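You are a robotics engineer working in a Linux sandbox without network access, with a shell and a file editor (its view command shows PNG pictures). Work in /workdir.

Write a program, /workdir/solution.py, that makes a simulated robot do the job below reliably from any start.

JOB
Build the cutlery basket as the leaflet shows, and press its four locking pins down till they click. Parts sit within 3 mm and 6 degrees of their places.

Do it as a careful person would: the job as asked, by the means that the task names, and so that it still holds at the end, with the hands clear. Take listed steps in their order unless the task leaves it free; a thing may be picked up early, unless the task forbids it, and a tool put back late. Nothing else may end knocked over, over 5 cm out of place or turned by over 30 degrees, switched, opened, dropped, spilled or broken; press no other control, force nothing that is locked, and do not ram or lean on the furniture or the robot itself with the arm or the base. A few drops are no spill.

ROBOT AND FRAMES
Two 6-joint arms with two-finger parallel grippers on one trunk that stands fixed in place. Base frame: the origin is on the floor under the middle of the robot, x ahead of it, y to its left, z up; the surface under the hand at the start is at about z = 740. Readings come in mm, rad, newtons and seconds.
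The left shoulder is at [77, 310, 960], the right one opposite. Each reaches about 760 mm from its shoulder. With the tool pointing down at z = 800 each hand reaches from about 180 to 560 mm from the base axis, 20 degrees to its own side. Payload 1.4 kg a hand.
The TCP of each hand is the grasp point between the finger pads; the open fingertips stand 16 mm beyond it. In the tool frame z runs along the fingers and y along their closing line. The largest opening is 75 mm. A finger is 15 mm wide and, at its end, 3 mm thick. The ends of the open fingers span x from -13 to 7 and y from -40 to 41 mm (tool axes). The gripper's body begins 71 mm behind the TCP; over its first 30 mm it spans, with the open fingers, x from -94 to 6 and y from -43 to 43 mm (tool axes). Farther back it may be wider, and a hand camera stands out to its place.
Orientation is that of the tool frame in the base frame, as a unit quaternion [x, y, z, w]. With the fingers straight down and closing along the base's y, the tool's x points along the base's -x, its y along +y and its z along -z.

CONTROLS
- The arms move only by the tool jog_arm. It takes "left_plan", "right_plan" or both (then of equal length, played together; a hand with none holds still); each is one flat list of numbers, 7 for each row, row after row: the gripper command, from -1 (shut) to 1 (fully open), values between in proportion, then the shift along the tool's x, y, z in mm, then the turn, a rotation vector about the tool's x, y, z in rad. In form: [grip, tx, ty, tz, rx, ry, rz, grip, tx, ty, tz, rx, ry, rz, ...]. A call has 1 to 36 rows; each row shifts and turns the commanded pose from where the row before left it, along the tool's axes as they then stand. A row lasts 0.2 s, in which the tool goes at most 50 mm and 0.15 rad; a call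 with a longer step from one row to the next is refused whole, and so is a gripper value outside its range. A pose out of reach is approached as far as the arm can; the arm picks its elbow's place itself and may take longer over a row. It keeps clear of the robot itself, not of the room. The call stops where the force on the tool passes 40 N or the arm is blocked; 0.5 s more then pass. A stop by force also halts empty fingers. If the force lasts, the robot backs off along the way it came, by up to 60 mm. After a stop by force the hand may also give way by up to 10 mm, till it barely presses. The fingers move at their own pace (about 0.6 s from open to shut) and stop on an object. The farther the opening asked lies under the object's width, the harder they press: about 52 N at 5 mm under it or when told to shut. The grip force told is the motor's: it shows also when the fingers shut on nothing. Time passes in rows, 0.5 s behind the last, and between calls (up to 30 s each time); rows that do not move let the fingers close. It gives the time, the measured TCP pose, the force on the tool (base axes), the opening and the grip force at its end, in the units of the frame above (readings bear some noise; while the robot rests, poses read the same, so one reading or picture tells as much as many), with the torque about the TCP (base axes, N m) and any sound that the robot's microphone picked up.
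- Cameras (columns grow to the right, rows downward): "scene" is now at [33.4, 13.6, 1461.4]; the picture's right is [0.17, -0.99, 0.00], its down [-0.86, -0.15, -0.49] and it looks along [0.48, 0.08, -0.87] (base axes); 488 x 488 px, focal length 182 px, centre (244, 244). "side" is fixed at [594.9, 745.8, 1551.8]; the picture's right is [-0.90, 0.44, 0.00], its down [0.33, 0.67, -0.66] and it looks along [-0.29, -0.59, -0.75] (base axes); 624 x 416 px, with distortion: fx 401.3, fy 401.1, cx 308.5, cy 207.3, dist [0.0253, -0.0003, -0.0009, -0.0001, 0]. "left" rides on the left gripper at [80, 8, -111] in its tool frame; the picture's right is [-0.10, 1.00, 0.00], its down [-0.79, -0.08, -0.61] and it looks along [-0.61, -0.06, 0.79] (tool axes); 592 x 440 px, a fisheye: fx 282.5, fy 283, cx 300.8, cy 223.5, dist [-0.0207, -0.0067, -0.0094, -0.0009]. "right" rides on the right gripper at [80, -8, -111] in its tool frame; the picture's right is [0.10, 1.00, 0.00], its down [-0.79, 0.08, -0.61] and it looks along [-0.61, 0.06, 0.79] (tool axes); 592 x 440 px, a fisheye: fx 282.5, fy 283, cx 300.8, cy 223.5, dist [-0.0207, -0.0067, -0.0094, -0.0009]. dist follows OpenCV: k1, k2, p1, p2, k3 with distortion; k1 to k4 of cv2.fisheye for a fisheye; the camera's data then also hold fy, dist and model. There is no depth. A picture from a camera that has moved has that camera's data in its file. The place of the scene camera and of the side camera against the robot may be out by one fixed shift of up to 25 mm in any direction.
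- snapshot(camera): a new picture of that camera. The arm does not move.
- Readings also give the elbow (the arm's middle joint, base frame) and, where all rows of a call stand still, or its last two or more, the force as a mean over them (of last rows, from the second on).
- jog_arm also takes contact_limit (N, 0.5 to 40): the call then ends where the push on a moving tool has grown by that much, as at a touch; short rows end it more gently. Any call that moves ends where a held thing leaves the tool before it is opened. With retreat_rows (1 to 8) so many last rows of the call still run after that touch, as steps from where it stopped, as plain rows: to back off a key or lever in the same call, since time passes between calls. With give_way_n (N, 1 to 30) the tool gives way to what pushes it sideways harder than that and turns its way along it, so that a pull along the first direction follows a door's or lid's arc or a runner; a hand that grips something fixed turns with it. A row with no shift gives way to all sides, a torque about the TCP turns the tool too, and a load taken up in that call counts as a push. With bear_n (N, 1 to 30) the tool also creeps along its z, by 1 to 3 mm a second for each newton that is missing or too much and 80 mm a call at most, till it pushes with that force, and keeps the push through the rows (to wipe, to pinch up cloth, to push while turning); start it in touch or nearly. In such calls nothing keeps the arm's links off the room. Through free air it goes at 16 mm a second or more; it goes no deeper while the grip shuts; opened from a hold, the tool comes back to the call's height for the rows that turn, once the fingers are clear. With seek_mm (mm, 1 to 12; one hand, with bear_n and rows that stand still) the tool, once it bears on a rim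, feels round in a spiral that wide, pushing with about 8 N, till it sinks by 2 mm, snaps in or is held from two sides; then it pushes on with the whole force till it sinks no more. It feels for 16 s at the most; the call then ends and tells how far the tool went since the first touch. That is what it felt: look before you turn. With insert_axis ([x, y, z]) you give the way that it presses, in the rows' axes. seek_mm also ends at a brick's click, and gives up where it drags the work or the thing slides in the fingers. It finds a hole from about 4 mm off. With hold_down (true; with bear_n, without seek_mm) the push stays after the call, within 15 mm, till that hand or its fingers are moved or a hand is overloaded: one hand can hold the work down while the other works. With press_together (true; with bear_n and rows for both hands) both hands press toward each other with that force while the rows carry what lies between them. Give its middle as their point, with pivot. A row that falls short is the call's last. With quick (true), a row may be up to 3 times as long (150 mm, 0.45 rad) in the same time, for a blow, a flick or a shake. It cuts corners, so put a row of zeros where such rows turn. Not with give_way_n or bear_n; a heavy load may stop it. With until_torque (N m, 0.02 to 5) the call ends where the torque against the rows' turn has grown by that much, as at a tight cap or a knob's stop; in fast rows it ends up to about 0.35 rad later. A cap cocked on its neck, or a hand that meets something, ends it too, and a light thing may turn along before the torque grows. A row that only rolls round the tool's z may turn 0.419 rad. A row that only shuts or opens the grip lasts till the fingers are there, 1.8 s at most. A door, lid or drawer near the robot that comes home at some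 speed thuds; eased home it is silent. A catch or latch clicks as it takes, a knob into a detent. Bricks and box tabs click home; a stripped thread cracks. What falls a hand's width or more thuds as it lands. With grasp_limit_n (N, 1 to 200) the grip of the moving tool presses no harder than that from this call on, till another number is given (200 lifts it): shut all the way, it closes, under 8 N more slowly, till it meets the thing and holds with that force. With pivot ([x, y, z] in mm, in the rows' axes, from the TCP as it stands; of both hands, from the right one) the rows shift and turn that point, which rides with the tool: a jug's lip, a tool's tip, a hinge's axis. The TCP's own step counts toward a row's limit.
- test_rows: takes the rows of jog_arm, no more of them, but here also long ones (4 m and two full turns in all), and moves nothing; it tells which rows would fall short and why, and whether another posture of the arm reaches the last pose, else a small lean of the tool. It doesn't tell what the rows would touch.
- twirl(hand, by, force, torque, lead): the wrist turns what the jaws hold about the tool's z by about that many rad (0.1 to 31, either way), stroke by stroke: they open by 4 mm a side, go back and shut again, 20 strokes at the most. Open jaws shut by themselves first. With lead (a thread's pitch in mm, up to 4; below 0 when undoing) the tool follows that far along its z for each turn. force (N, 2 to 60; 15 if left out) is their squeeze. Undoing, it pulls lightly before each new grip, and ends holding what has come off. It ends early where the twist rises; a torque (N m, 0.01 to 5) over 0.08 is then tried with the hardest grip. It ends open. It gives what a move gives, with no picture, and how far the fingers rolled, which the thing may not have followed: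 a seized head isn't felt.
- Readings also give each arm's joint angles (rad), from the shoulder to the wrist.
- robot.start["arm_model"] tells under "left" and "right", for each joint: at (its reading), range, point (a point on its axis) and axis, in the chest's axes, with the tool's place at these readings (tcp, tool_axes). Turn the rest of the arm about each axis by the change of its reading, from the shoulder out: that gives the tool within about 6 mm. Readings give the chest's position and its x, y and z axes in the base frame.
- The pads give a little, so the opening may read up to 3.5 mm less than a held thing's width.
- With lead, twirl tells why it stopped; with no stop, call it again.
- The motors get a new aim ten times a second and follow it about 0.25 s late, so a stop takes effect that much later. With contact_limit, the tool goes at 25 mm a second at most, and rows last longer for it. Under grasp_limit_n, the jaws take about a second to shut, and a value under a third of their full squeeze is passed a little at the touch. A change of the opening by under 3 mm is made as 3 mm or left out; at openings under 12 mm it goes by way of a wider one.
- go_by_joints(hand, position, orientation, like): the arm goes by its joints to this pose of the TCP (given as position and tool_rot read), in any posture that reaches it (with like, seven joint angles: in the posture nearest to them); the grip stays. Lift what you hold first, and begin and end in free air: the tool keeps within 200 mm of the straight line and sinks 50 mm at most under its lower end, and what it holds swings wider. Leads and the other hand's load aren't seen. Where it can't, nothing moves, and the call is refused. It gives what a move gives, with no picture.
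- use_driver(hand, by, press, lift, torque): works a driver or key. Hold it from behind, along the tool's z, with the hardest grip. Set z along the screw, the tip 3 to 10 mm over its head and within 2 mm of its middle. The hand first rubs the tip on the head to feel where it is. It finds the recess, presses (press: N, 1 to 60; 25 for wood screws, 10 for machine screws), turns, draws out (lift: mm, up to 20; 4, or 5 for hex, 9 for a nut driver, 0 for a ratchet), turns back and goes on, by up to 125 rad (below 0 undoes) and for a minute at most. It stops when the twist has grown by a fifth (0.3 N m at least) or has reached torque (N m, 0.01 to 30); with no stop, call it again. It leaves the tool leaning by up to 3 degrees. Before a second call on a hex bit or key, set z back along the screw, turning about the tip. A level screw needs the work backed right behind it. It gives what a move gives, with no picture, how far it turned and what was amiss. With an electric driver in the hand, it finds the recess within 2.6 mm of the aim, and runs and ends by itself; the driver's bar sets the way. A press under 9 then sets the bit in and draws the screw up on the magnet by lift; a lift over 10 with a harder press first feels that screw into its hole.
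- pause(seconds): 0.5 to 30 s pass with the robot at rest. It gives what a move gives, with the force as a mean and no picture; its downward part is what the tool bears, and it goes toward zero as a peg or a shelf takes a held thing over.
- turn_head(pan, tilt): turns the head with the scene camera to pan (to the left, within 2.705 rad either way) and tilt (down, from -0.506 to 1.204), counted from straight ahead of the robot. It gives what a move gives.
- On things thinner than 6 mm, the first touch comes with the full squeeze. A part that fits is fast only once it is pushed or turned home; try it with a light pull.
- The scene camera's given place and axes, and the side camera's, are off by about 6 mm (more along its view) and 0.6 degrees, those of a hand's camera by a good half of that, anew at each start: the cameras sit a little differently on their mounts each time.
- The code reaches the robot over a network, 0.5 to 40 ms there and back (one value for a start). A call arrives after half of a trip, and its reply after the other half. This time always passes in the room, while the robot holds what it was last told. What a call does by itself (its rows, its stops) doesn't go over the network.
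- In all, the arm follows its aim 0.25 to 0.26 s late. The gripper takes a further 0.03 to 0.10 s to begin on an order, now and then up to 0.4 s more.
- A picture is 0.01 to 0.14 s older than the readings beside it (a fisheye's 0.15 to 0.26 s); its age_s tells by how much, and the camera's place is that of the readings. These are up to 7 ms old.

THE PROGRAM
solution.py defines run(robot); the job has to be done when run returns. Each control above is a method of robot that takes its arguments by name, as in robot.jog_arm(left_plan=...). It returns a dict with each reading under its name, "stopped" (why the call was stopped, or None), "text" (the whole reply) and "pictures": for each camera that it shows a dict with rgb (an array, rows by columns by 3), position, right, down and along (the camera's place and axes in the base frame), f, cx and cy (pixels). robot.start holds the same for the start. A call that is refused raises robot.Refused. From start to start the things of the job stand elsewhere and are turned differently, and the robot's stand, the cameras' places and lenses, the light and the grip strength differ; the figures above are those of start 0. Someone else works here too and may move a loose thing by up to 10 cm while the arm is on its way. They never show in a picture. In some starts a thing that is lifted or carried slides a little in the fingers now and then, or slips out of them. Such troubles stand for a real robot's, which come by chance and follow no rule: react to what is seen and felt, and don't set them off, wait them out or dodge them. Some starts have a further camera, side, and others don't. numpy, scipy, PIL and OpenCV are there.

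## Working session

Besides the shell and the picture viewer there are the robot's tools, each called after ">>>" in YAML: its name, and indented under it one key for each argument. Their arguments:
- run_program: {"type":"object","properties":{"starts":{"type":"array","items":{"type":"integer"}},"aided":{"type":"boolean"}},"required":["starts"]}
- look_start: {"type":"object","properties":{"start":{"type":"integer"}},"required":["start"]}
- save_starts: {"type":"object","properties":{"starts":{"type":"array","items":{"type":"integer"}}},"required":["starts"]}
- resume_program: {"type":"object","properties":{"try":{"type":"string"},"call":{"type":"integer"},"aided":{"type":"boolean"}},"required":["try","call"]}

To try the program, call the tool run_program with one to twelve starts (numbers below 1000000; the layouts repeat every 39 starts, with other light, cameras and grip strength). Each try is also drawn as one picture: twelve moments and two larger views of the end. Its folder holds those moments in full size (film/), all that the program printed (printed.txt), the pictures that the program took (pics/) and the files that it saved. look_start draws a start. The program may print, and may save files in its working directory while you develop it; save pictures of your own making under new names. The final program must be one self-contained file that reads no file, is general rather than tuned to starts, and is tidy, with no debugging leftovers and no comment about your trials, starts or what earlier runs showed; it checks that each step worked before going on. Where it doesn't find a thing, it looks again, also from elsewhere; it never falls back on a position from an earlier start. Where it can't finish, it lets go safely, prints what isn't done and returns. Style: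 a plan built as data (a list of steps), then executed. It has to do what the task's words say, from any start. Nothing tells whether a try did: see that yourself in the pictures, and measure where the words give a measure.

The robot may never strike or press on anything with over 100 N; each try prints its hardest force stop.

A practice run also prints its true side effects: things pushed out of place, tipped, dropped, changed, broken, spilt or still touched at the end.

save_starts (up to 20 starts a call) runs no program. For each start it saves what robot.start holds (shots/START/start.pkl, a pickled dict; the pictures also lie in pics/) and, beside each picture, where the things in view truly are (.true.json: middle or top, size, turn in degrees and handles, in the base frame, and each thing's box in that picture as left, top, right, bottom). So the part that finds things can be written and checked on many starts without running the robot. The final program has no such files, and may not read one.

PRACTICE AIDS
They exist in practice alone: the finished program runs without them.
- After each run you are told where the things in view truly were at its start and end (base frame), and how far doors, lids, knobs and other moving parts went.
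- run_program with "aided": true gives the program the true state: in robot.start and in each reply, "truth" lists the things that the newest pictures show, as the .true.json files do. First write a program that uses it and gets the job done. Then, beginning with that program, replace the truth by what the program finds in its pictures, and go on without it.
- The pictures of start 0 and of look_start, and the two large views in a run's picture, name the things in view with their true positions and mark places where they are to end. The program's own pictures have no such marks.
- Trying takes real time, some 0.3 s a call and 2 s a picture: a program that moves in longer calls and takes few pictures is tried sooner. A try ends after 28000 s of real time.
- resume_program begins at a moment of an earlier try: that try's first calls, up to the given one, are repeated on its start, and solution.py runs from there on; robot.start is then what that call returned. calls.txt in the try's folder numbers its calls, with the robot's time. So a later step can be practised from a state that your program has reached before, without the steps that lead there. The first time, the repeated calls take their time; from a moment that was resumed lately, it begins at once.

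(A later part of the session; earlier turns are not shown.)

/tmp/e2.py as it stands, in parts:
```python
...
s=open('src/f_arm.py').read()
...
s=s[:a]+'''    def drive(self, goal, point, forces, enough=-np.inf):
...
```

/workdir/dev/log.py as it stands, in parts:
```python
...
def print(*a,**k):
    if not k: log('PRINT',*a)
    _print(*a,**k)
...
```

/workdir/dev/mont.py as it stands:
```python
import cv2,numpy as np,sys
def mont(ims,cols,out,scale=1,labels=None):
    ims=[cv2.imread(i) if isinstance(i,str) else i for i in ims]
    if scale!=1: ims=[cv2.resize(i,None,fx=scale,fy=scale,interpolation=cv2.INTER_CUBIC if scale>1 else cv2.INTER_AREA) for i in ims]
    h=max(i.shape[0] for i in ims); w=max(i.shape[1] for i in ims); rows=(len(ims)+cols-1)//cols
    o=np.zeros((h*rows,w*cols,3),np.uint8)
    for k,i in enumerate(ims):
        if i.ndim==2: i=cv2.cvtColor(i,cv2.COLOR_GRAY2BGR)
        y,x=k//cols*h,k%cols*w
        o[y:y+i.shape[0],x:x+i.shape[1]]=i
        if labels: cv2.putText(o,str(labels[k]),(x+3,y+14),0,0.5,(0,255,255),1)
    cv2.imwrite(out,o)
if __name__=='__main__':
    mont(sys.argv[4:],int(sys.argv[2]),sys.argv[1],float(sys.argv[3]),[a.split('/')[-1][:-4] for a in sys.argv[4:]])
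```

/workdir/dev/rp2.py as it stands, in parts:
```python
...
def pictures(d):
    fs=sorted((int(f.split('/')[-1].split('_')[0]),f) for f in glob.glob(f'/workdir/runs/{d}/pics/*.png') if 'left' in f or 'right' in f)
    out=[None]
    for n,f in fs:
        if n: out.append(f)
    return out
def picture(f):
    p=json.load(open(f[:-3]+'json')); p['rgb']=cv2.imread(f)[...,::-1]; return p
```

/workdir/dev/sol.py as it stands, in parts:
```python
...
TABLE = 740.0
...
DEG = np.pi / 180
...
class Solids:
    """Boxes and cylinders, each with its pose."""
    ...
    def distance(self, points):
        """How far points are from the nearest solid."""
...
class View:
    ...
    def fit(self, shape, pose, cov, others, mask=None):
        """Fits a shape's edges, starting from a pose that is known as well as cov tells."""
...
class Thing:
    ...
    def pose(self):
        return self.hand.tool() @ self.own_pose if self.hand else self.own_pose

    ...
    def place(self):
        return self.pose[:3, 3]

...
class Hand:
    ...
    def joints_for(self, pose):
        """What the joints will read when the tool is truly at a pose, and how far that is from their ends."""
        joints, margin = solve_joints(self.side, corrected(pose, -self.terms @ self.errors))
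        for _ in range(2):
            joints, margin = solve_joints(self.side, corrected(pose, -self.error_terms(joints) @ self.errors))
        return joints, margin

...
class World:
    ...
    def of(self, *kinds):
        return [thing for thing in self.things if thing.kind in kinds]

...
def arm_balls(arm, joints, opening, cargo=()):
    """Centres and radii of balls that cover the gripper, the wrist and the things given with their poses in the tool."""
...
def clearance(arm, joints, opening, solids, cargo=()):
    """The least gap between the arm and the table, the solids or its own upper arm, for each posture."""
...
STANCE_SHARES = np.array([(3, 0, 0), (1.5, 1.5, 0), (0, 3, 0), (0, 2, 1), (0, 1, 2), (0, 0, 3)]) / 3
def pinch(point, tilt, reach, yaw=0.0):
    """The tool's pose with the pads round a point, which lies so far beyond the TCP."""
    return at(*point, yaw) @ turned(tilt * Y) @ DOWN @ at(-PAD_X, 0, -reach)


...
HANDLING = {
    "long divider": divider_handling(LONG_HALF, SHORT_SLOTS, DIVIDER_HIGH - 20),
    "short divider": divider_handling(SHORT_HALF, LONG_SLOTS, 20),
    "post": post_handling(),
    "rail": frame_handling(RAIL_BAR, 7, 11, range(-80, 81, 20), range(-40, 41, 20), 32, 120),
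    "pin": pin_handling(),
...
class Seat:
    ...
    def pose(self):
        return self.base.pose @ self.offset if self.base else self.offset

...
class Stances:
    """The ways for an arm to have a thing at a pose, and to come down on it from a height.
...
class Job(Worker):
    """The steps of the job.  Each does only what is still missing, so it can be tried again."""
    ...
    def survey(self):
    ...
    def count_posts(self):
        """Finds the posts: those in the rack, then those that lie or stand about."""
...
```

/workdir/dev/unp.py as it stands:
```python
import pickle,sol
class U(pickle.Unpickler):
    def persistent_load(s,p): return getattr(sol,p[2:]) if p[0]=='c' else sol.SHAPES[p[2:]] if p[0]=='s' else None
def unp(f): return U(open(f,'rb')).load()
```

```bash
cd /workdir/dev; cat > t48.py <<'E'
from ds import *
from unp import unp
import glob
for f in ['031_start126/job417','031_start126/job442','025_start87/job403','025_start87/job428']:
    J=unp(f'/workdir/runs/{f}.pkl'); w=J.world; arm=J.right
    post=max(w.of('post'),key=lambda p:p.place[0]); lf=w.of('leaflet')[0]
    print(f,post.place,post.pose[:3,2],post.lost,'leaflet',lf.place,lf.pose[:3,0],'tray',J.rail_tray.place)
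    post.lost=False; way=HANDLING['post']; w.daring=3
    solids=w.solids(w.hands); S=Stances(arm,post.pose,way.turns,way.grips,way.gaps,50,solids,(),w.solids([*w.hands,post]))
    g,t=np.nonzero(np.isfinite(S.costs)); print(len(g))
    J_=STANCE_SHARES@S.joints[g,t]; res=[]
    for k in range(len(g)):
        cs={}
        c,r=arm_balls(arm,J_[k],way.gaps[g[k]])
        for name,th in [('leaf',[lf]),('tray',[J.rail_tray]),('rail',w.of('rail')),('pins',w.of('pin')),('post',[post])]:
            cs[name]=(Solids([(x.shape,x.pose) for x in th]).distance(c)-r).min()
        cs['table']=(c[...,2]-TABLE-r).min()
        res.append((min(cs.values()),S.costs[g[k],t[k]],S.poses[g[k],t[k]],cs,way.grips[g[k]],way.gaps[g[k]],S.joints[g[k],t[k],0]))
    for m,c,P,cs,G,gap,q in sorted(res,key=lambda r:-r[0])[:5]: print(round(m,1),round(c,1),P[:3,3],P[:3,2],P[2,1].round(2),{k:round(float(v),1) for k,v in cs.items()},gap,q[2].round(2))
E
python3 t48.py; cd ../runs/034_start204; ls pics | grep png | tail -40 | tr '\n' ' '
```

```text
031_start126/job417 [ 740.26 -227.52  766.79] [ 0.79 -0.    0.62] True leaflet [ 748.93 -126.36  746.04] [ 0.87  0.01 -0.49] tray [ 538.8  -343.67  740.35]
39
-4.9 2.5 [ 721.46 -227.63  766.34] [ 0.75  0.01 -0.67] 0.01 {'leaf': 17.4, 'tray': 8.5, 'rail': -4.9, 'pins': 88.7, 'post': 2.2, 'table': 10.5} 28 0.65
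-4.9 2.5 [ 721.46 -227.63  766.34] [ 0.75  0.01 -0.67] 0.01 {'leaf': 17.4, 'tray': 8.5, 'rail': -4.9, 'pins': 88.7, 'post': 4.2, 'table': 10.5} 32 0.65
-4.9 2.5 [ 721.46 -227.63  766.34] [ 0.75  0.01 -0.67] 0.01 {'leaf': 17.4, 'tray': 8.5, 'rail': -4.9, 'pins': 88.7, 'post': 9.2, 'table': 10.5} 42 0.65
-5.7 3.1 [ 721.71 -230.55  766.01] [ 0.72  0.26 -0.64] 0.21 {'leaf': 13.7, 'tray': 3.4, 'rail': -5.7, 'pins': 57.4, 'post': 2.2, 'table': 7.4} 28 0.65
-5.7 3.1 [ 721.71 -230.55  766.01] [ 0.72  0.26 -0.64] 0.21 {'leaf': 13.3, 'tray': 3.4, 'rail': -5.7, 'pins': 57.4, 'post': 4.2, 'table': 7.0} 32 0.65
031_start126/job442 [ 745.5  -227.49  760.08] [0.75 0.01 0.66] True leaflet [ 748.55 -126.45  746.04] [ 0.87  0.01 -0.49] tray [ 538.3  -343.69  740.37]
6
-14.9 3.1 [ 734.23 -227.66  765.17] [ 0.78  0.01 -0.62] -0.0 {'leaf': 5.7, 'tray': -1.4, 'rail': -14.9, 'pins': 92.1, 'post': 2.2, 'table': 3.2} 28 0.6
-14.9 3.1 [ 734.23 -227.66  765.17] [ 0.78  0.01 -0.62] -0.0 {'leaf': 5.7, 'tray': -1.4, 'rail': -14.9, 'pins': 92.1, 'post': 4.2, 'table': 3.2} 32 0.6
-14.9 3.1 [ 734.23 -227.66  765.17] [ 0.78  0.01 -0.62] -0.0 {'leaf': 5.7, 'tray': -1.4, 'rail': -14.9, 'pins': 92.1, 'post': 9.2, 'table': 3.2} 42 0.6
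-17.3 4.9 [ 737.37 -227.61  762.69] [ 0.78  0.01 -0.62] -0.0 {'leaf': 1.8, 'tray': -3.9, 'rail': -17.3, 'pins': 93.4, 'post': 2.2, 'table': 0.7} 28 0.53
-17.3 4.9 [ 737.37 -227.61  762.69] [ 0.78  0.01 -0.62] -0.0 {'leaf': 1.8, 'tray': -3.9, 'rail': -17.3, 'pins': 93.4, 'post': 4.2, 'table': 0.7} 32 0.53
025_start87/job403 [ 740.24 -228.98  766.74] [0.78 0.   0.62] True leaflet [ 748.66 -127.9   746.14] [ 0.87  0.01 -0.49] tray [ 538.38 -344.93  740.24]
42
-5.2 2.3 [ 721.44 -228.84  766.21] [ 0.75 -0.01 -0.66] -0.01 {'leaf': 16.5, 'tray': 8.0, 'rail': -5.2, 'pins': 91.2, 'post': 2.2, 'table': 10.4} 28 0.67
-5.2 2.3 [ 721.44 -228.84  766.21] [ 0.75 -0.01 -0.66] -0.01 {'leaf': 16.5, 'tray': 8.0, 'rail': -5.2, 'pins': 91.2, 'post': 4.2, 'table': 10.4} 32 0.67
-5.2 2.3 [ 721.44 -228.84  766.21] [ 0.75 -0.01 -0.66] -0.01 {'leaf': 16.4, 'tray': 8.0, 'rail': -5.2, 'pins': 91.2, 'post': 9.2, 'table': 10.4} 42 0.67
-7.0 2.5 [ 721.66 -231.76  765.94] [ 0.73  0.24 -0.64] 0.19 {'leaf': 13.4, 'tray': 3.5, 'rail': -7.0, 'pins': 60.6, 'post': 2.2, 'table': 7.6} 28 0.68
-7.0 2.5 [ 721.66 -231.76  765.94] [ 0.73  0.24 -0.64] 0.19 {'leaf': 13.0, 'tray': 3.5, 'rail': -7.0, 'pins': 60.6, 'post': 4.2, 'table': 7.2} 32 0.68
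025_start87/job428 [ 744.19 -230.44  758.64] [ 0.78 -0.02  0.62] True leaflet [ 748.81 -127.16  746.16] [ 0.87  0.01 -0.49] tray [ 538.81 -344.44  740.25]
9
-12.7 3.0 [ 725.4  -229.95  758.16] [ 0.75 -0.02 -0.66] 0.0 {'leaf': 9.3, 'tray': 0.2, 'rail': -12.7, 'pins': 90.7, 'post': 2.2, 'table': 2.5} 28 0.61
-12.7 3.0 [ 725.4  -229.95  758.16] [ 0.75 -0.02 -0.66] 0.0 {'leaf': 9.2, 'tray': 0.2, 'rail': -12.7, 'pins': 90.7, 'post': 4.2, 'table': 2.5} 32 0.61
-12.7 3.0 [ 725.4  -229.95  758.16] [ 0.75 -0.02 -0.66] 0.0 {'leaf': 9.0, 'tray': 0.2, 'rail': -12.7, 'pins': 90.7, 'post': 9.2, 'table': 2.4} 42 0.61
-15.2 4.6 [ 728.39 -230.02  755.5 ] [ 0.75 -0.02 -0.66] 0.0 {'leaf': 5.3, 'tray': -2.4, 'rail': -15.2, 'pins': 91.7, 'post': 2.2, 'table': -0.2} 28 0.54
-15.2 4.6 [ 728.39 -230.02  755.5 ] [ 0.75 -0.02 -0.66] 0.0 {'leaf': 5.3, 'tray': -2.4, 'rail': -15.2, 'pins': 91.7, 'post': 4.2, 'table': -0.2} 32 0.54
399_right.png 401_right.png 404_right.png 412_right.png 414_right.png 416_right.png 421_right.png 423_right.png 425_right.png 427_right.png 428_right.png 431_right.png 439_right.png 441_right.png 443_right.png 445_right.png 450_right.png 452_right.png 454_right.png 456_right.png 458_right.png 462_right.png 469_right.png 476_right.png 478_right.png 485_right.png 487_right.png 493_right.png 495_right.png 498_right.png 508_right.png 510_right.png 516_right.png 518_right.png 525_right.png 527_right.png 533_right.png 535_right.png 541_right.png 543_right.png 
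```

```bash
cd /workdir/dev; cat > rp3.py <<'E'
"""Replays a tidy run's pictures through the job with an ideal arm."""
from ds import *
from fake import Fake
from rp2 import pictures,picture
class Replay(Fake):
    def __init__(s,d,start):
        super().__init__(start); s.files=pictures(d)[1:]; s.n=0
    def snapshot(s,camera):
        while camera not in s.files[s.n]: s.n+=1; print('skip')
        p=picture(s.files[s.n]); s.n+=1
        return {'pictures':{camera:p}}
def job(d,start):
    J=Job(Replay(d,start)); J.survey(); J.count_posts(); return J
def look(J,f,opening=None):
    arm=J.left if 'left' in f else J.right; p=picture(f); R=J.robot
    if opening is not None: arm.opening=opening
    class One:
        def snapshot(s,camera): return {'pictures':{camera:p}}
    J.robot=One(); v=J.look(arm); J.robot=R; return v
E
cat > t49.py <<'E'
from rp3 import *
import pickle
d='034_start204'; J=job(d,204); w=J.world; print(J.robot.n)
print([(p.place,p.pose[:3,2]) for p in w.of('post')]); print(J.rail_tray.place)
post=max(w.of('post'),key=lambda p:p.place[0]); arm=J.right
def explore():
    best=[]
    solids=Solids([(x.shape,x.pose) for x in w.things if x.kind in('leaflet','rail','rail tray','pin')])
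    ax=post.pose[:3,2]*np.sign(post.pose[2,2])
    for z in (10,0,-10,-16,-20,-25,-30):
      for reach in (12,15):
        th=np.arange(30,60,0.5)*DEG; h=np.arctan2(ax[1],ax[0])
        P=np.array([pinch(post.place+z*ax,-(np.pi/2-t),reach,h) for t in th])
        q,m=arm.joints_for(P); c=clearance(arm,q,32,solids); ok=m>0.035
        if ok.any(): i=np.argmax(np.where(ok,c,-99)); print(z,reach,round(th[i]/DEG,1),P[i,:3,2],round(m[i],3),round(c[i],1))
explore()
fs=pictures(d); 
for p in w.of('post'):
    if p is not post: p.lost=True
J.basket.lost=True
for t in w.things:
    if 'divider' in t.kind: t.lost=True
for f in fs[-22:]:
    v=look(J,f,32); print(f[-13:],v.pose[:3,3],post.place,post.pose[:3,2],post.fit.points,round(post.fit.support,2),J.rail_tray.place)
explore()
E
python3 t49.py; cd ../runs/034_start204; python3 ../../dev/mont.py /tmp/m.png 4 0.6 pics/{462,469,476,478,485,487,493,495,498,508,510,516}_right.png
```

```text
18
[(array([ 410.36, -368.63,  770.65]), array([-0.86, -0.01,  0.51])), (array([ 458.36, -263.12,  765.04]), array([-0.03,  0.9 ,  0.44])), (array([ 419.96, -246.99,  768.26]), array([ 0.12,  0.99, -0.04])), (array([ 743.38, -228.84,  765.06]), array([ 0.77, -0.01,  0.64]))]
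[ 537.31 -344.21  739.93]
10 12 38.0 [ 0.79 -0.01 -0.62] 0.057 -4.1
10 15 38.5 [ 0.78 -0.01 -0.62] 0.081 -0.9
0 12 40.0 [ 0.77 -0.01 -0.64] 0.092 -4.9
0 15 41.0 [ 0.75 -0.01 -0.66] 0.054 -0.1
-10 12 42.5 [ 0.74 -0.01 -0.68] 0.063 -4.3
-10 15 43.0 [ 0.73 -0.01 -0.68] 0.078 -0.8
-16 12 44.0 [ 0.72 -0.01 -0.69] 0.037 -3.9
-16 15 44.5 [ 0.71 -0.01 -0.7 ] 0.052 -0.5
-20 12 44.5 [ 0.71 -0.01 -0.7 ] 0.083 -5.1
-20 15 45.0 [ 0.71 -0.01 -0.71] 0.094 -1.6
-25 12 45.5 [ 0.7  -0.01 -0.71] 0.09 -5.5
-25 15 46.5 [ 0.69 -0.01 -0.73] 0.036 -0.6
-30 12 46.5 [ 0.69 -0.01 -0.73] 0.096 -5.9
-30 15 47.5 [ 0.68 -0.01 -0.74] 0.04 -3.3
454_right.png [280.28  10.8  917.62] [ 743.38 -228.84  765.06] [ 0.77 -0.01  0.64] 0 0.0 [ 537.17 -344.28  739.92]
456_right.png [281.06  11.12 918.44] [ 743.38 -228.84  765.06] [ 0.77 -0.01  0.64] 0 0.0 [ 537.16 -344.28  739.92]
458_right.png [280.39  11.61 918.68] [ 743.38 -228.84  765.06] [ 0.77 -0.01  0.64] 0 0.0 [ 537.15 -344.25  739.92]
462_right.png [279.64  10.21 898.61] [ 743.38 -228.84  765.06] [ 0.77 -0.01  0.64] 0 0.0 [ 537.15 -344.3   739.92]
469_right.png [279.8   10.86 928.93] [ 743.38 -228.84  765.06] [ 0.77 -0.01  0.64] 0 0.0 [ 537.16 -344.21  739.92]
476_right.png [ 562.71 -217.45 1008.61] [ 742.77 -228.25  760.87] [0.77 0.03 0.64] 62 0.72 [ 535.73 -344.99  740.01]
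478_right.png [ 599.13 -180.88 1007.66] [ 742.26 -228.46  761.61] [0.76 0.03 0.64] 55 0.66 [ 536.32 -344.79  740.03]
485_right.png [ 566.46 -122.78 1029.96] [ 742.28 -228.55  762.44] [0.76 0.03 0.65] 60 0.54 [ 536.43 -345.02  740.03]
487_right.png [ 542.97 -190.69 1019.16] [ 742.38 -228.61  762.39] [0.76 0.03 0.65] 66 0.65 [ 536.33 -345.05  740.02]
493_right.png [ 586.81 -230.54 1009.3 ] [ 742.17 -228.5   762.64] [0.76 0.03 0.65] 62 0.62 [ 536.41 -345.08  740.03]
495_right.png [ 547.23 -136.22 1016.65] [ 742.14 -228.5   762.92] [0.76 0.03 0.65] 57 0.52 [ 536.41 -345.04  740.03]
498_right.png [ 600.99 -279.11  827.92] [ 742.1  -228.32  763.68] [0.76 0.02 0.65] 60 0.62 [ 537.09 -345.02  740.05]
508_right.png [ 569.93 -166.95 1017.25] [ 742.19 -228.38  763.61] [0.76 0.02 0.65] 62 0.64 [ 537.1  -345.02  740.06]
510_right.png [ 594.36 -276.37 1011.45] [ 742.01 -228.25  764.04] [0.76 0.02 0.65] 59 0.6 [ 537.2  -344.94  740.06]
516_right.png [ 575.66 -182.43 1000.44] [ 742.08 -228.29  763.92] [0.76 0.02 0.65] 71 0.65 [ 537.13 -344.97  740.05]
518_right.png [ 509.15 -196.29 1003.41] [ 742.06 -228.26  763.94] [0.76 0.02 0.65] 66 0.59 [ 537.08 -344.98  740.05]
525_right.png [ 596.29 -181.29 1006.69] [ 742.05 -228.3   763.95] [0.76 0.02 0.65] 60 0.68 [ 537.13 -345.04  740.04]
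527_right.png [ 516.57 -244.34 1003.56] [ 742.06 -228.26  764.08] [0.76 0.02 0.64] 67 0.59 [ 537.19 -345.02  740.04]
533_right.png [ 552.07 -272.27 1007.16] [ 741.93 -228.17  764.29] [0.76 0.02 0.64] 65 0.56 [ 537.22 -345.01  740.04]
535_right.png [ 564.19 -257.1  1016.07] [ 741.9  -228.17  764.31] [0.76 0.02 0.65] 70 0.57 [ 537.2  -345.01  740.04]
541_right.png [ 593.48 -226.3  1007.29] [ 741.89 -228.17  764.25] [0.76 0.02 0.65] 63 0.68 [ 537.19 -345.03  740.04]
543_right.png [ 556.3  -161.15 1014.77] [ 741.91 -228.19  764.25] [0.76 0.02 0.65] 67 0.48 [ 537.16 -345.03  740.04]
10 12 39.0 [ 0.78  0.02 -0.63] 0.041 -2.4
10 15 39.5 [ 0.77  0.02 -0.64] 0.065 0.9
0 12 41.0 [ 0.75  0.02 -0.66] 0.073 -3.3
0 15 41.5 [ 0.75  0.02 -0.66] 0.091 0.1
-10 12 43.0 [ 0.73  0.02 -0.68] 0.095 -4.1
-10 15 44.0 [ 0.72  0.02 -0.69] 0.048 0.7
-16 12 44.5 [ 0.71  0.02 -0.7 ] 0.071 -3.9
-16 15 45.0 [ 0.71  0.02 -0.71] 0.081 -0.4
-20 12 45.5 [ 0.7   0.02 -0.71] 0.05 -3.7
-20 15 46.0 [ 0.69  0.02 -0.72] 0.06 -0.1
-25 12 46.5 [ 0.69  0.02 -0.73] 0.056 -4.2
-25 15 47.0 [ 0.68  0.02 -0.73] 0.064 -1.1
-30 12 47.5 [ 0.68  0.02 -0.74] 0.06 -4.7
-30 15 48.0 [ 0.67  0.02 -0.74] 0.066 -3.9
```

View /tmp/m.png

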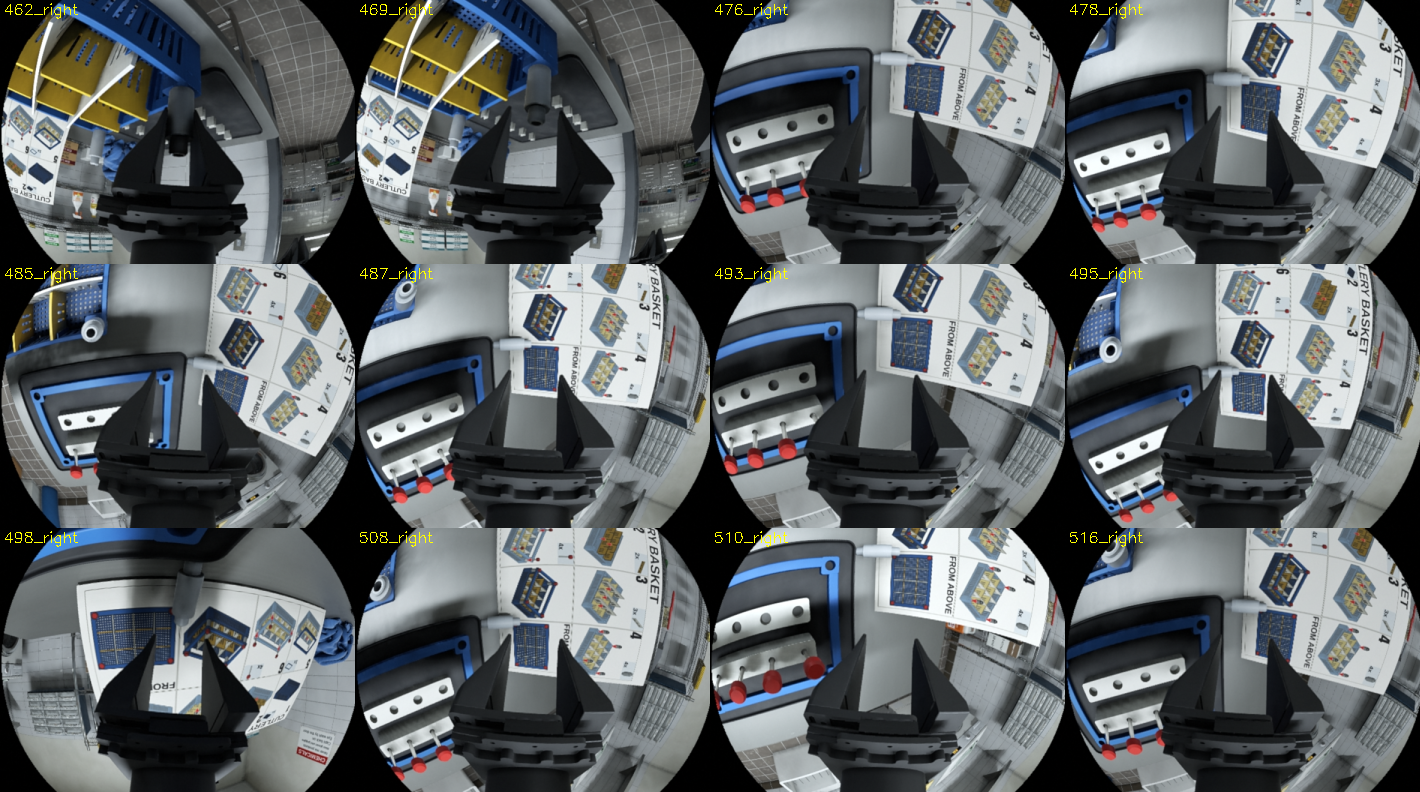

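```bash
cd /workdir/runs/034_start211; python3 - <<'E'
import glob
fs=sorted((int(f.split('/')[-1].split('_')[0]),f) for f in glob.glob('pics/*.png') if 'left' in f or 'right' in f)
fs=[f for f in fs if f[0]]
calls=[l.split() for l in open('calls.txt') if 'snapshot' in l]
for i,(c,f) in enumerate(zip(calls,fs)):
    if float(c[1])>395: print(i+1,c[0],c[1],f[1][5:-4],end=' | ')
E
```

```text
79 201 398.1 231_left | 80 203 400.6 233_left | 81 205 403.0 236_left | 82 215 422.5 246_left | 83 217 425.2 249_left | 84 219 429.5 251_left | 85 221 433.5 253_left | 86 223 436.3 255_left | 87 225 440.6 257_left | 88 228 452.3 261_right | 89 230 456.0 263_right | 90 233 464.4 266_left | 91 235 467.7 268_left | 92 237 470.8 270_left | 93 240 488.3 274_left | 94 242 490.8 276_left | 95 244 493.4 278_left | 96 246 495.9 280_left | 97 248 498.5 282_left | 98 250 501.1 284_left | 99 256 518.0 291_left | 100 258 523.3 293_right | 101 260 525.8 295_right | 102 262 528.2 297_right | 103 269 539.9 304_left | 104 271 545.4 307_right | 105 273 547.9 309_right | 106 280 565.9 316_left | 107 282 572.4 318_right | 108 284 575.0 321_left | 109 285 575.1 322_right | 110 287 577.6 324_left | 111 288 577.7 325_right | 112 290 580.2 327_left | 113 291 580.3 328_right | 114 293 582.8 330_left | 115 294 582.9 331_right | 116 296 585.4 333_left | 117 297 585.5 334_right | 118 300 589.5 337_left | 119 301 589.6 338_right | 120 305 594.1 342_right | 121 306 594.3 343_left | 122 310 609.3 348_left | 123 313 620.3 351_left | 124 315 622.8 353_left | 125 317 625.4 355_left | 126 319 628.0 357_left | 127 321 630.5 359_left | 128 323 633.1 361_left | 129 331 646.7 370_left | 130 332 646.8 371_left | 131 340 663.8 379_left | 132 346 670.8 385_left | 133 347 670.9 386_left | 134 349 675.0 389_left | 135 352 686.5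 392_right | 136 354 690.4 394_right | 137 357 699.7 397_left | 138 359 703.2 399_left | 139 361 706.3 401_left | 140 363 714.5 404_left | 141 366 731.3 407_left | 142 368 733.7 409_left | 143 370 736.2 411_left | 144 372 738.7 413_left | 145 374 741.3 415_left | 146 376 744.0 417_left | 147 384 757.6 426_left | 148 386 760.0 428_left | 149 388 762.4 430_left | 150 395 774.1 437_left | 151 397 776.6 439_left | 152 399 779.0 441_left | 153 406 790.7 448_left | 154 408 793.2 451_left | 155 410 795.6 453_left | 
```

```bash
cd /workdir/runs/034_start211; python3 ../../dev/mont.py /tmp/m.png 4 0.62 pics/{236,246,251,268,274,284,291,304,316,337,348,361,379,404,430,453}_left.png; grep -A12 '"short divider"' /dev/null; sed -n 206,216p calls.txt
```

```text
206 407.3 s jog_arm
207 408.4 s jog_arm
208 410.6 s jog_arm
209 413.0 s jog_arm
210 413.9 s jog_arm
211 414.6 s go_by_joints
212 415.8 s jog_arm
213 416.5 s go_by_joints
214 422.5 s jog_arm
215 422.5 s snapshot
216 425.2 s jog_arm
```

View /tmp/m.png

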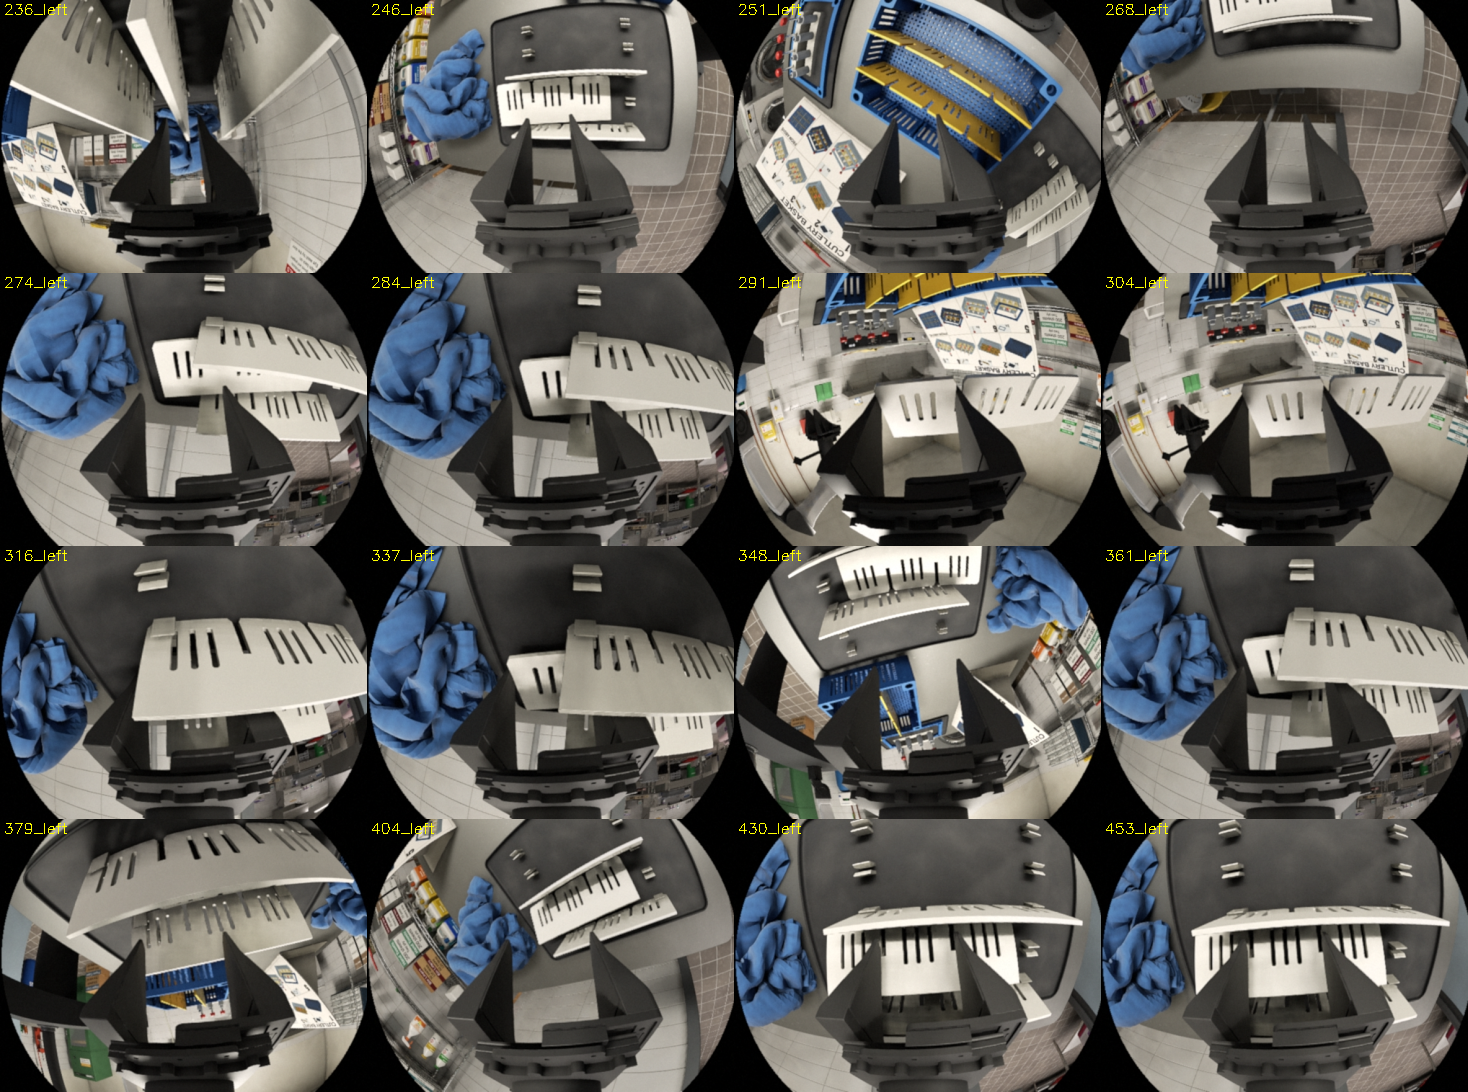

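```bash
cd /workdir/runs/034_start211; python3 ../../dev/mont.py /tmp/m.png 3 0.85 pics/{293,295,297,307,309,318}_right.png; cat ../../src/c_view.py | sed -n 60,210p
```

```text
        """How far points are from the nearest solid."""
        x, y, z = np.moveaxis(abs(self._local(points)).astype(np.float32), -1, 0)
        a, b, c = self.halves.T.astype(np.float32)
        x, y, z = np.sqrt(x * x + self.round * y * y) - a, np.where(self.round, -a, y - b), z - c
        outside = np.sqrt(np.maximum(x, 0) ** 2 + np.maximum(y, 0) ** 2 + np.maximum(z, 0) ** 2)
        return (outside + np.minimum(np.maximum(np.maximum(x, y), z), 0)).min(-1, initial=1e3)


@dataclass
class Fit:
    """A shape fitted to a picture: the step from the guess, and what the edges tell of it."""
    step: np.ndarray
    weight: np.ndarray
    pull: np.ndarray
    points: int = 0
    support: float = 0.0
    used: bool = False

    @property
    def leap(self):
        return norm(self.step[:3]) / 2 + 100 * norm(self.step[3:5])


def merit(fits):
    """How well some fits bear out a guess, from 0 to 1; a few edge points prove little."""
    return sum(fit.points * fit.support for fit in fits) / (20 + sum(fit.points for fit in fits))


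def evidence(fits):
    """By how many edge points some fits do better than a wrong guess would."""
    return sum(fit.points * (fit.support - 0.38) for fit in fits)


class View:
    """A picture from a hand's fisheye camera."""
    STEP = 0.5

    def __init__(self, picture):
        self.rgb = cv2.GaussianBlur(np.asarray(picture["rgb"], np.float32), (0, 0), 0.6)
        self.focal = np.array([picture["f"], picture["fy"]])
        self.centre = np.array([picture["cx"], picture["cy"]])
        self.dist = picture["dist"]
        axes = rot(rotvec(np.transpose([picture["right"], picture["down"], picture["along"]])))
        self.pose = self.told_pose = frame(axes, picture["position"])
        self.hand, self.opening = None, 0.0
        rows, columns = np.indices(self.rgb.shape[:2])
        self.lens = (np.hypot(columns - self.centre[0], rows - self.centre[1]) < 277).astype(np.float32)
        self.lens[:2] = self.lens[-2:] = self.lens[:, :2] = self.lens[:, -2:] = 0
        self.free = self.lens

    def project(self, points):
        """Pixels of points that are given in the camera's frame."""
        radius = np.hypot(points[..., 0], points[..., 1]) + 1e-9
        angle = np.minimum(np.arctan2(radius, points[..., 2]), 1.25)
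        bent = angle * np.polyval([*self.dist[::-1], 1], angle * angle)
        return self.centre + self.focal * points[..., :2] * (bent / radius)[..., None]

    def pixels(self, points):
        return self.project(apply(inverse(self.pose), points))

    @staticmethod
    def sample(image, pixels):
        flat = pixels.reshape(-1, 2).astype(np.float32)
        padded = np.vstack([flat, np.zeros((-len(flat) % 256 or 256, 2), np.float32)]).reshape(-1, 256, 2)
        values = cv2.remap(image, padded, None, cv2.INTER_LINEAR)
        return values.reshape((-1,) + image.shape[2:])[:len(flat)].reshape(pixels.shape[:-1] + image.shape[2:])

    def outline(self, shape, pose, others, mask):
        """A shape's edge points in sight: pixel, normal, pixels per step of the pose, and their rows."""
        eye = self.pose[:3, 3]
        local = inverse(pose) @ self.pose
        rows = shape.outline(local[:3, 3])
        place, tangent, out = rows[:, :3], rows[:, 3:6], rows[:, 6:9]
        sight = unit(local[:3, 3] - place)
        across = np.cross(sight, tangent)
        steep = norm(across) > 0.2
        across = unit(across) * np.sign(dot(across, out))[:, None]
        pixel, ahead, aside = (self.project(apply(inverse(local), p)) for p in (place, place + tangent / 4, place + across / 4))
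        normal = unit((ahead - pixel)[:, ::-1] * [1, -1])
        gain = 4 * dot(aside - pixel, normal)
        normal *= np.sign(gain)[:, None]
        keep = steep & (self.sample(mask, pixel) > 0.99)
        probe = apply(pose, place + 0.4 * across + 1.5 * sight)
        keep[keep] = ~Solids([(shape, pose)]).hide(eye, probe[keep], -0.1)
        keep[keep] = ~others.hide(eye, probe[keep], 0.6)
        slopes = abs(gain)[:, None] * np.hstack([across, np.cross(place, across)])
        return pixel[keep], normal[keep], slopes[keep], rows[keep]

    def edges_near(self, pixel, normal, colours, reach, mask):
        """For each offset along the normals, the nearest edge of the right look and its strength."""
        offsets = np.arange(-reach - 2, reach + 2.1, self.STEP)
        places = pixel[:, None] + offsets[:, None] * normal[:, None]
        rgb = self.sample(self.rgb, places)
        contrast = np.zeros((len(pixel), len(offsets) - 6))
        slope = np.zeros_like(contrast)
        for colour in np.unique(colours):
            mine = colours == colour
            line = rgb[mine]
            inside, outside = line[:, :-6], line[:, 6:]
            if colour in (GREY, STEEL):
                slope[mine] = norm(line[:, 2:-4] - line[:, 4:-2])
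                plain = np.clip((0.42 - np.ptp(inside, axis=-1) / (inside.max(-1) + 20)) / 0.12, 0, 1)
                contrast[mine] = 2.4 * slope[mine] * plain / (np.maximum(inside, outside).mean(-1) + 25)
            else:
                amount = tint(line, colour)
                slope[mine] = amount[:, 2:-4] - amount[:, 4:-2]
                level = np.maximum(abs(amount[:, :-6]), abs(amount[:, 6:]))
                coloured = np.clip(amount[:, :-6] / (inside.max(-1) + 15) / 0.15 - 1, 0, 1) if colour < WHITE else 1
                contrast[mine] = 2 * slope[mine] * coloured / (level + 25)
        left, middle, right = slope[:, :-2], slope[:, 1:-1], slope[:, 2:]
        strength = np.clip((contrast[:, 1:-1] - 0.07) / 0.2, 0, 1)
        peak = (middle >= left) & (middle > right) & (strength > 0) & (self.sample(mask, places[:, 4:-4]) > 0.99)
        place = offsets[4:-4] + self.STEP * (right - left) / (2 * np.maximum(2 * middle - left - right, 1e-6))
        index = np.arange(peak.shape[1])
        before = np.maximum.accumulate(np.where(peak, index, -999), axis=1)
        after = np.minimum.accumulate(np.where(peak, index, 999)[:, ::-1], axis=1)[:, ::-1]
        nearest = np.clip(np.where(index - before < after - index, before, after), 0, index[-1])
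        return np.take_along_axis(place * peak, nearest, 1), np.take_along_axis(strength * peak, nearest, 1)

    def fit(self, shape, pose, cov, others, mask=None):
        """Fits a shape's edges, starting from a pose that is known as well as cov tells."""
        mask = self.free if mask is None else mask
        root, found, dice = root_of(cov), np.zeros(6), np.random.default_rng(0)
        for spread in (1.0, 0.25, 0.0):
            pixel, normal, slopes, rows = self.outline(shape, nudged(pose, root @ found), others, mask)
            if len(pixel) < 6:
                return Fit(np.zeros(6), np.zeros((6, 6)), np.zeros(6))
            gains = slopes @ root
            doubt = spread * np.percentile(norm(gains), 80)
            reach = int(np.clip(3 * doubt + 3, 3, 50))
            places, strengths = self.edges_near(pixel, normal, rows[:, 9], reach, mask)
            tries = found + 1.3 * spread * dice.normal(size=(int(np.clip(10 * doubt, 1, 70)), 6))
            tries[0] = found
            products = (gains[:, :, None] * gains[:, None]).reshape(-1, 36)
            points = np.arange(len(pixel))
            worth = min(1.0, 60 / len(pixel))
            for blur in np.geomspace(max(1.2, 0.7 * doubt), 0.7, 9 if spread else 4):
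                shifts = (tries - found) @ gains.T
                index = np.clip(np.rint((shifts + reach) / self.STEP).astype(int), 0, places.shape[1] - 1)
                edge = places[points, index]
                near = strengths[points, index] * np.exp(-0.5 * ((edge - shifts) / (1.3 * blur)) ** 2)
                weights = near * worth / blur ** 2
                pulls = (weights * (edge + gains @ found)) @ gains
                tries = np.linalg.solve((weights @ products).reshape(-1, 6, 6) + np.eye(6), pulls[..., None])[..., 0]
            best = np.argmax(worth * near.sum(1) - 0.4 * dot(tries, tries))
            guess, found = root @ found, tries[best]
        weights = weights[best]
        return Fit(root @ found, slopes.T @ (weights[:, None] * slopes), (weights * (edge[best] + slopes @ guess)) @ slopes,
                   len(pixel), near[best].mean())
```

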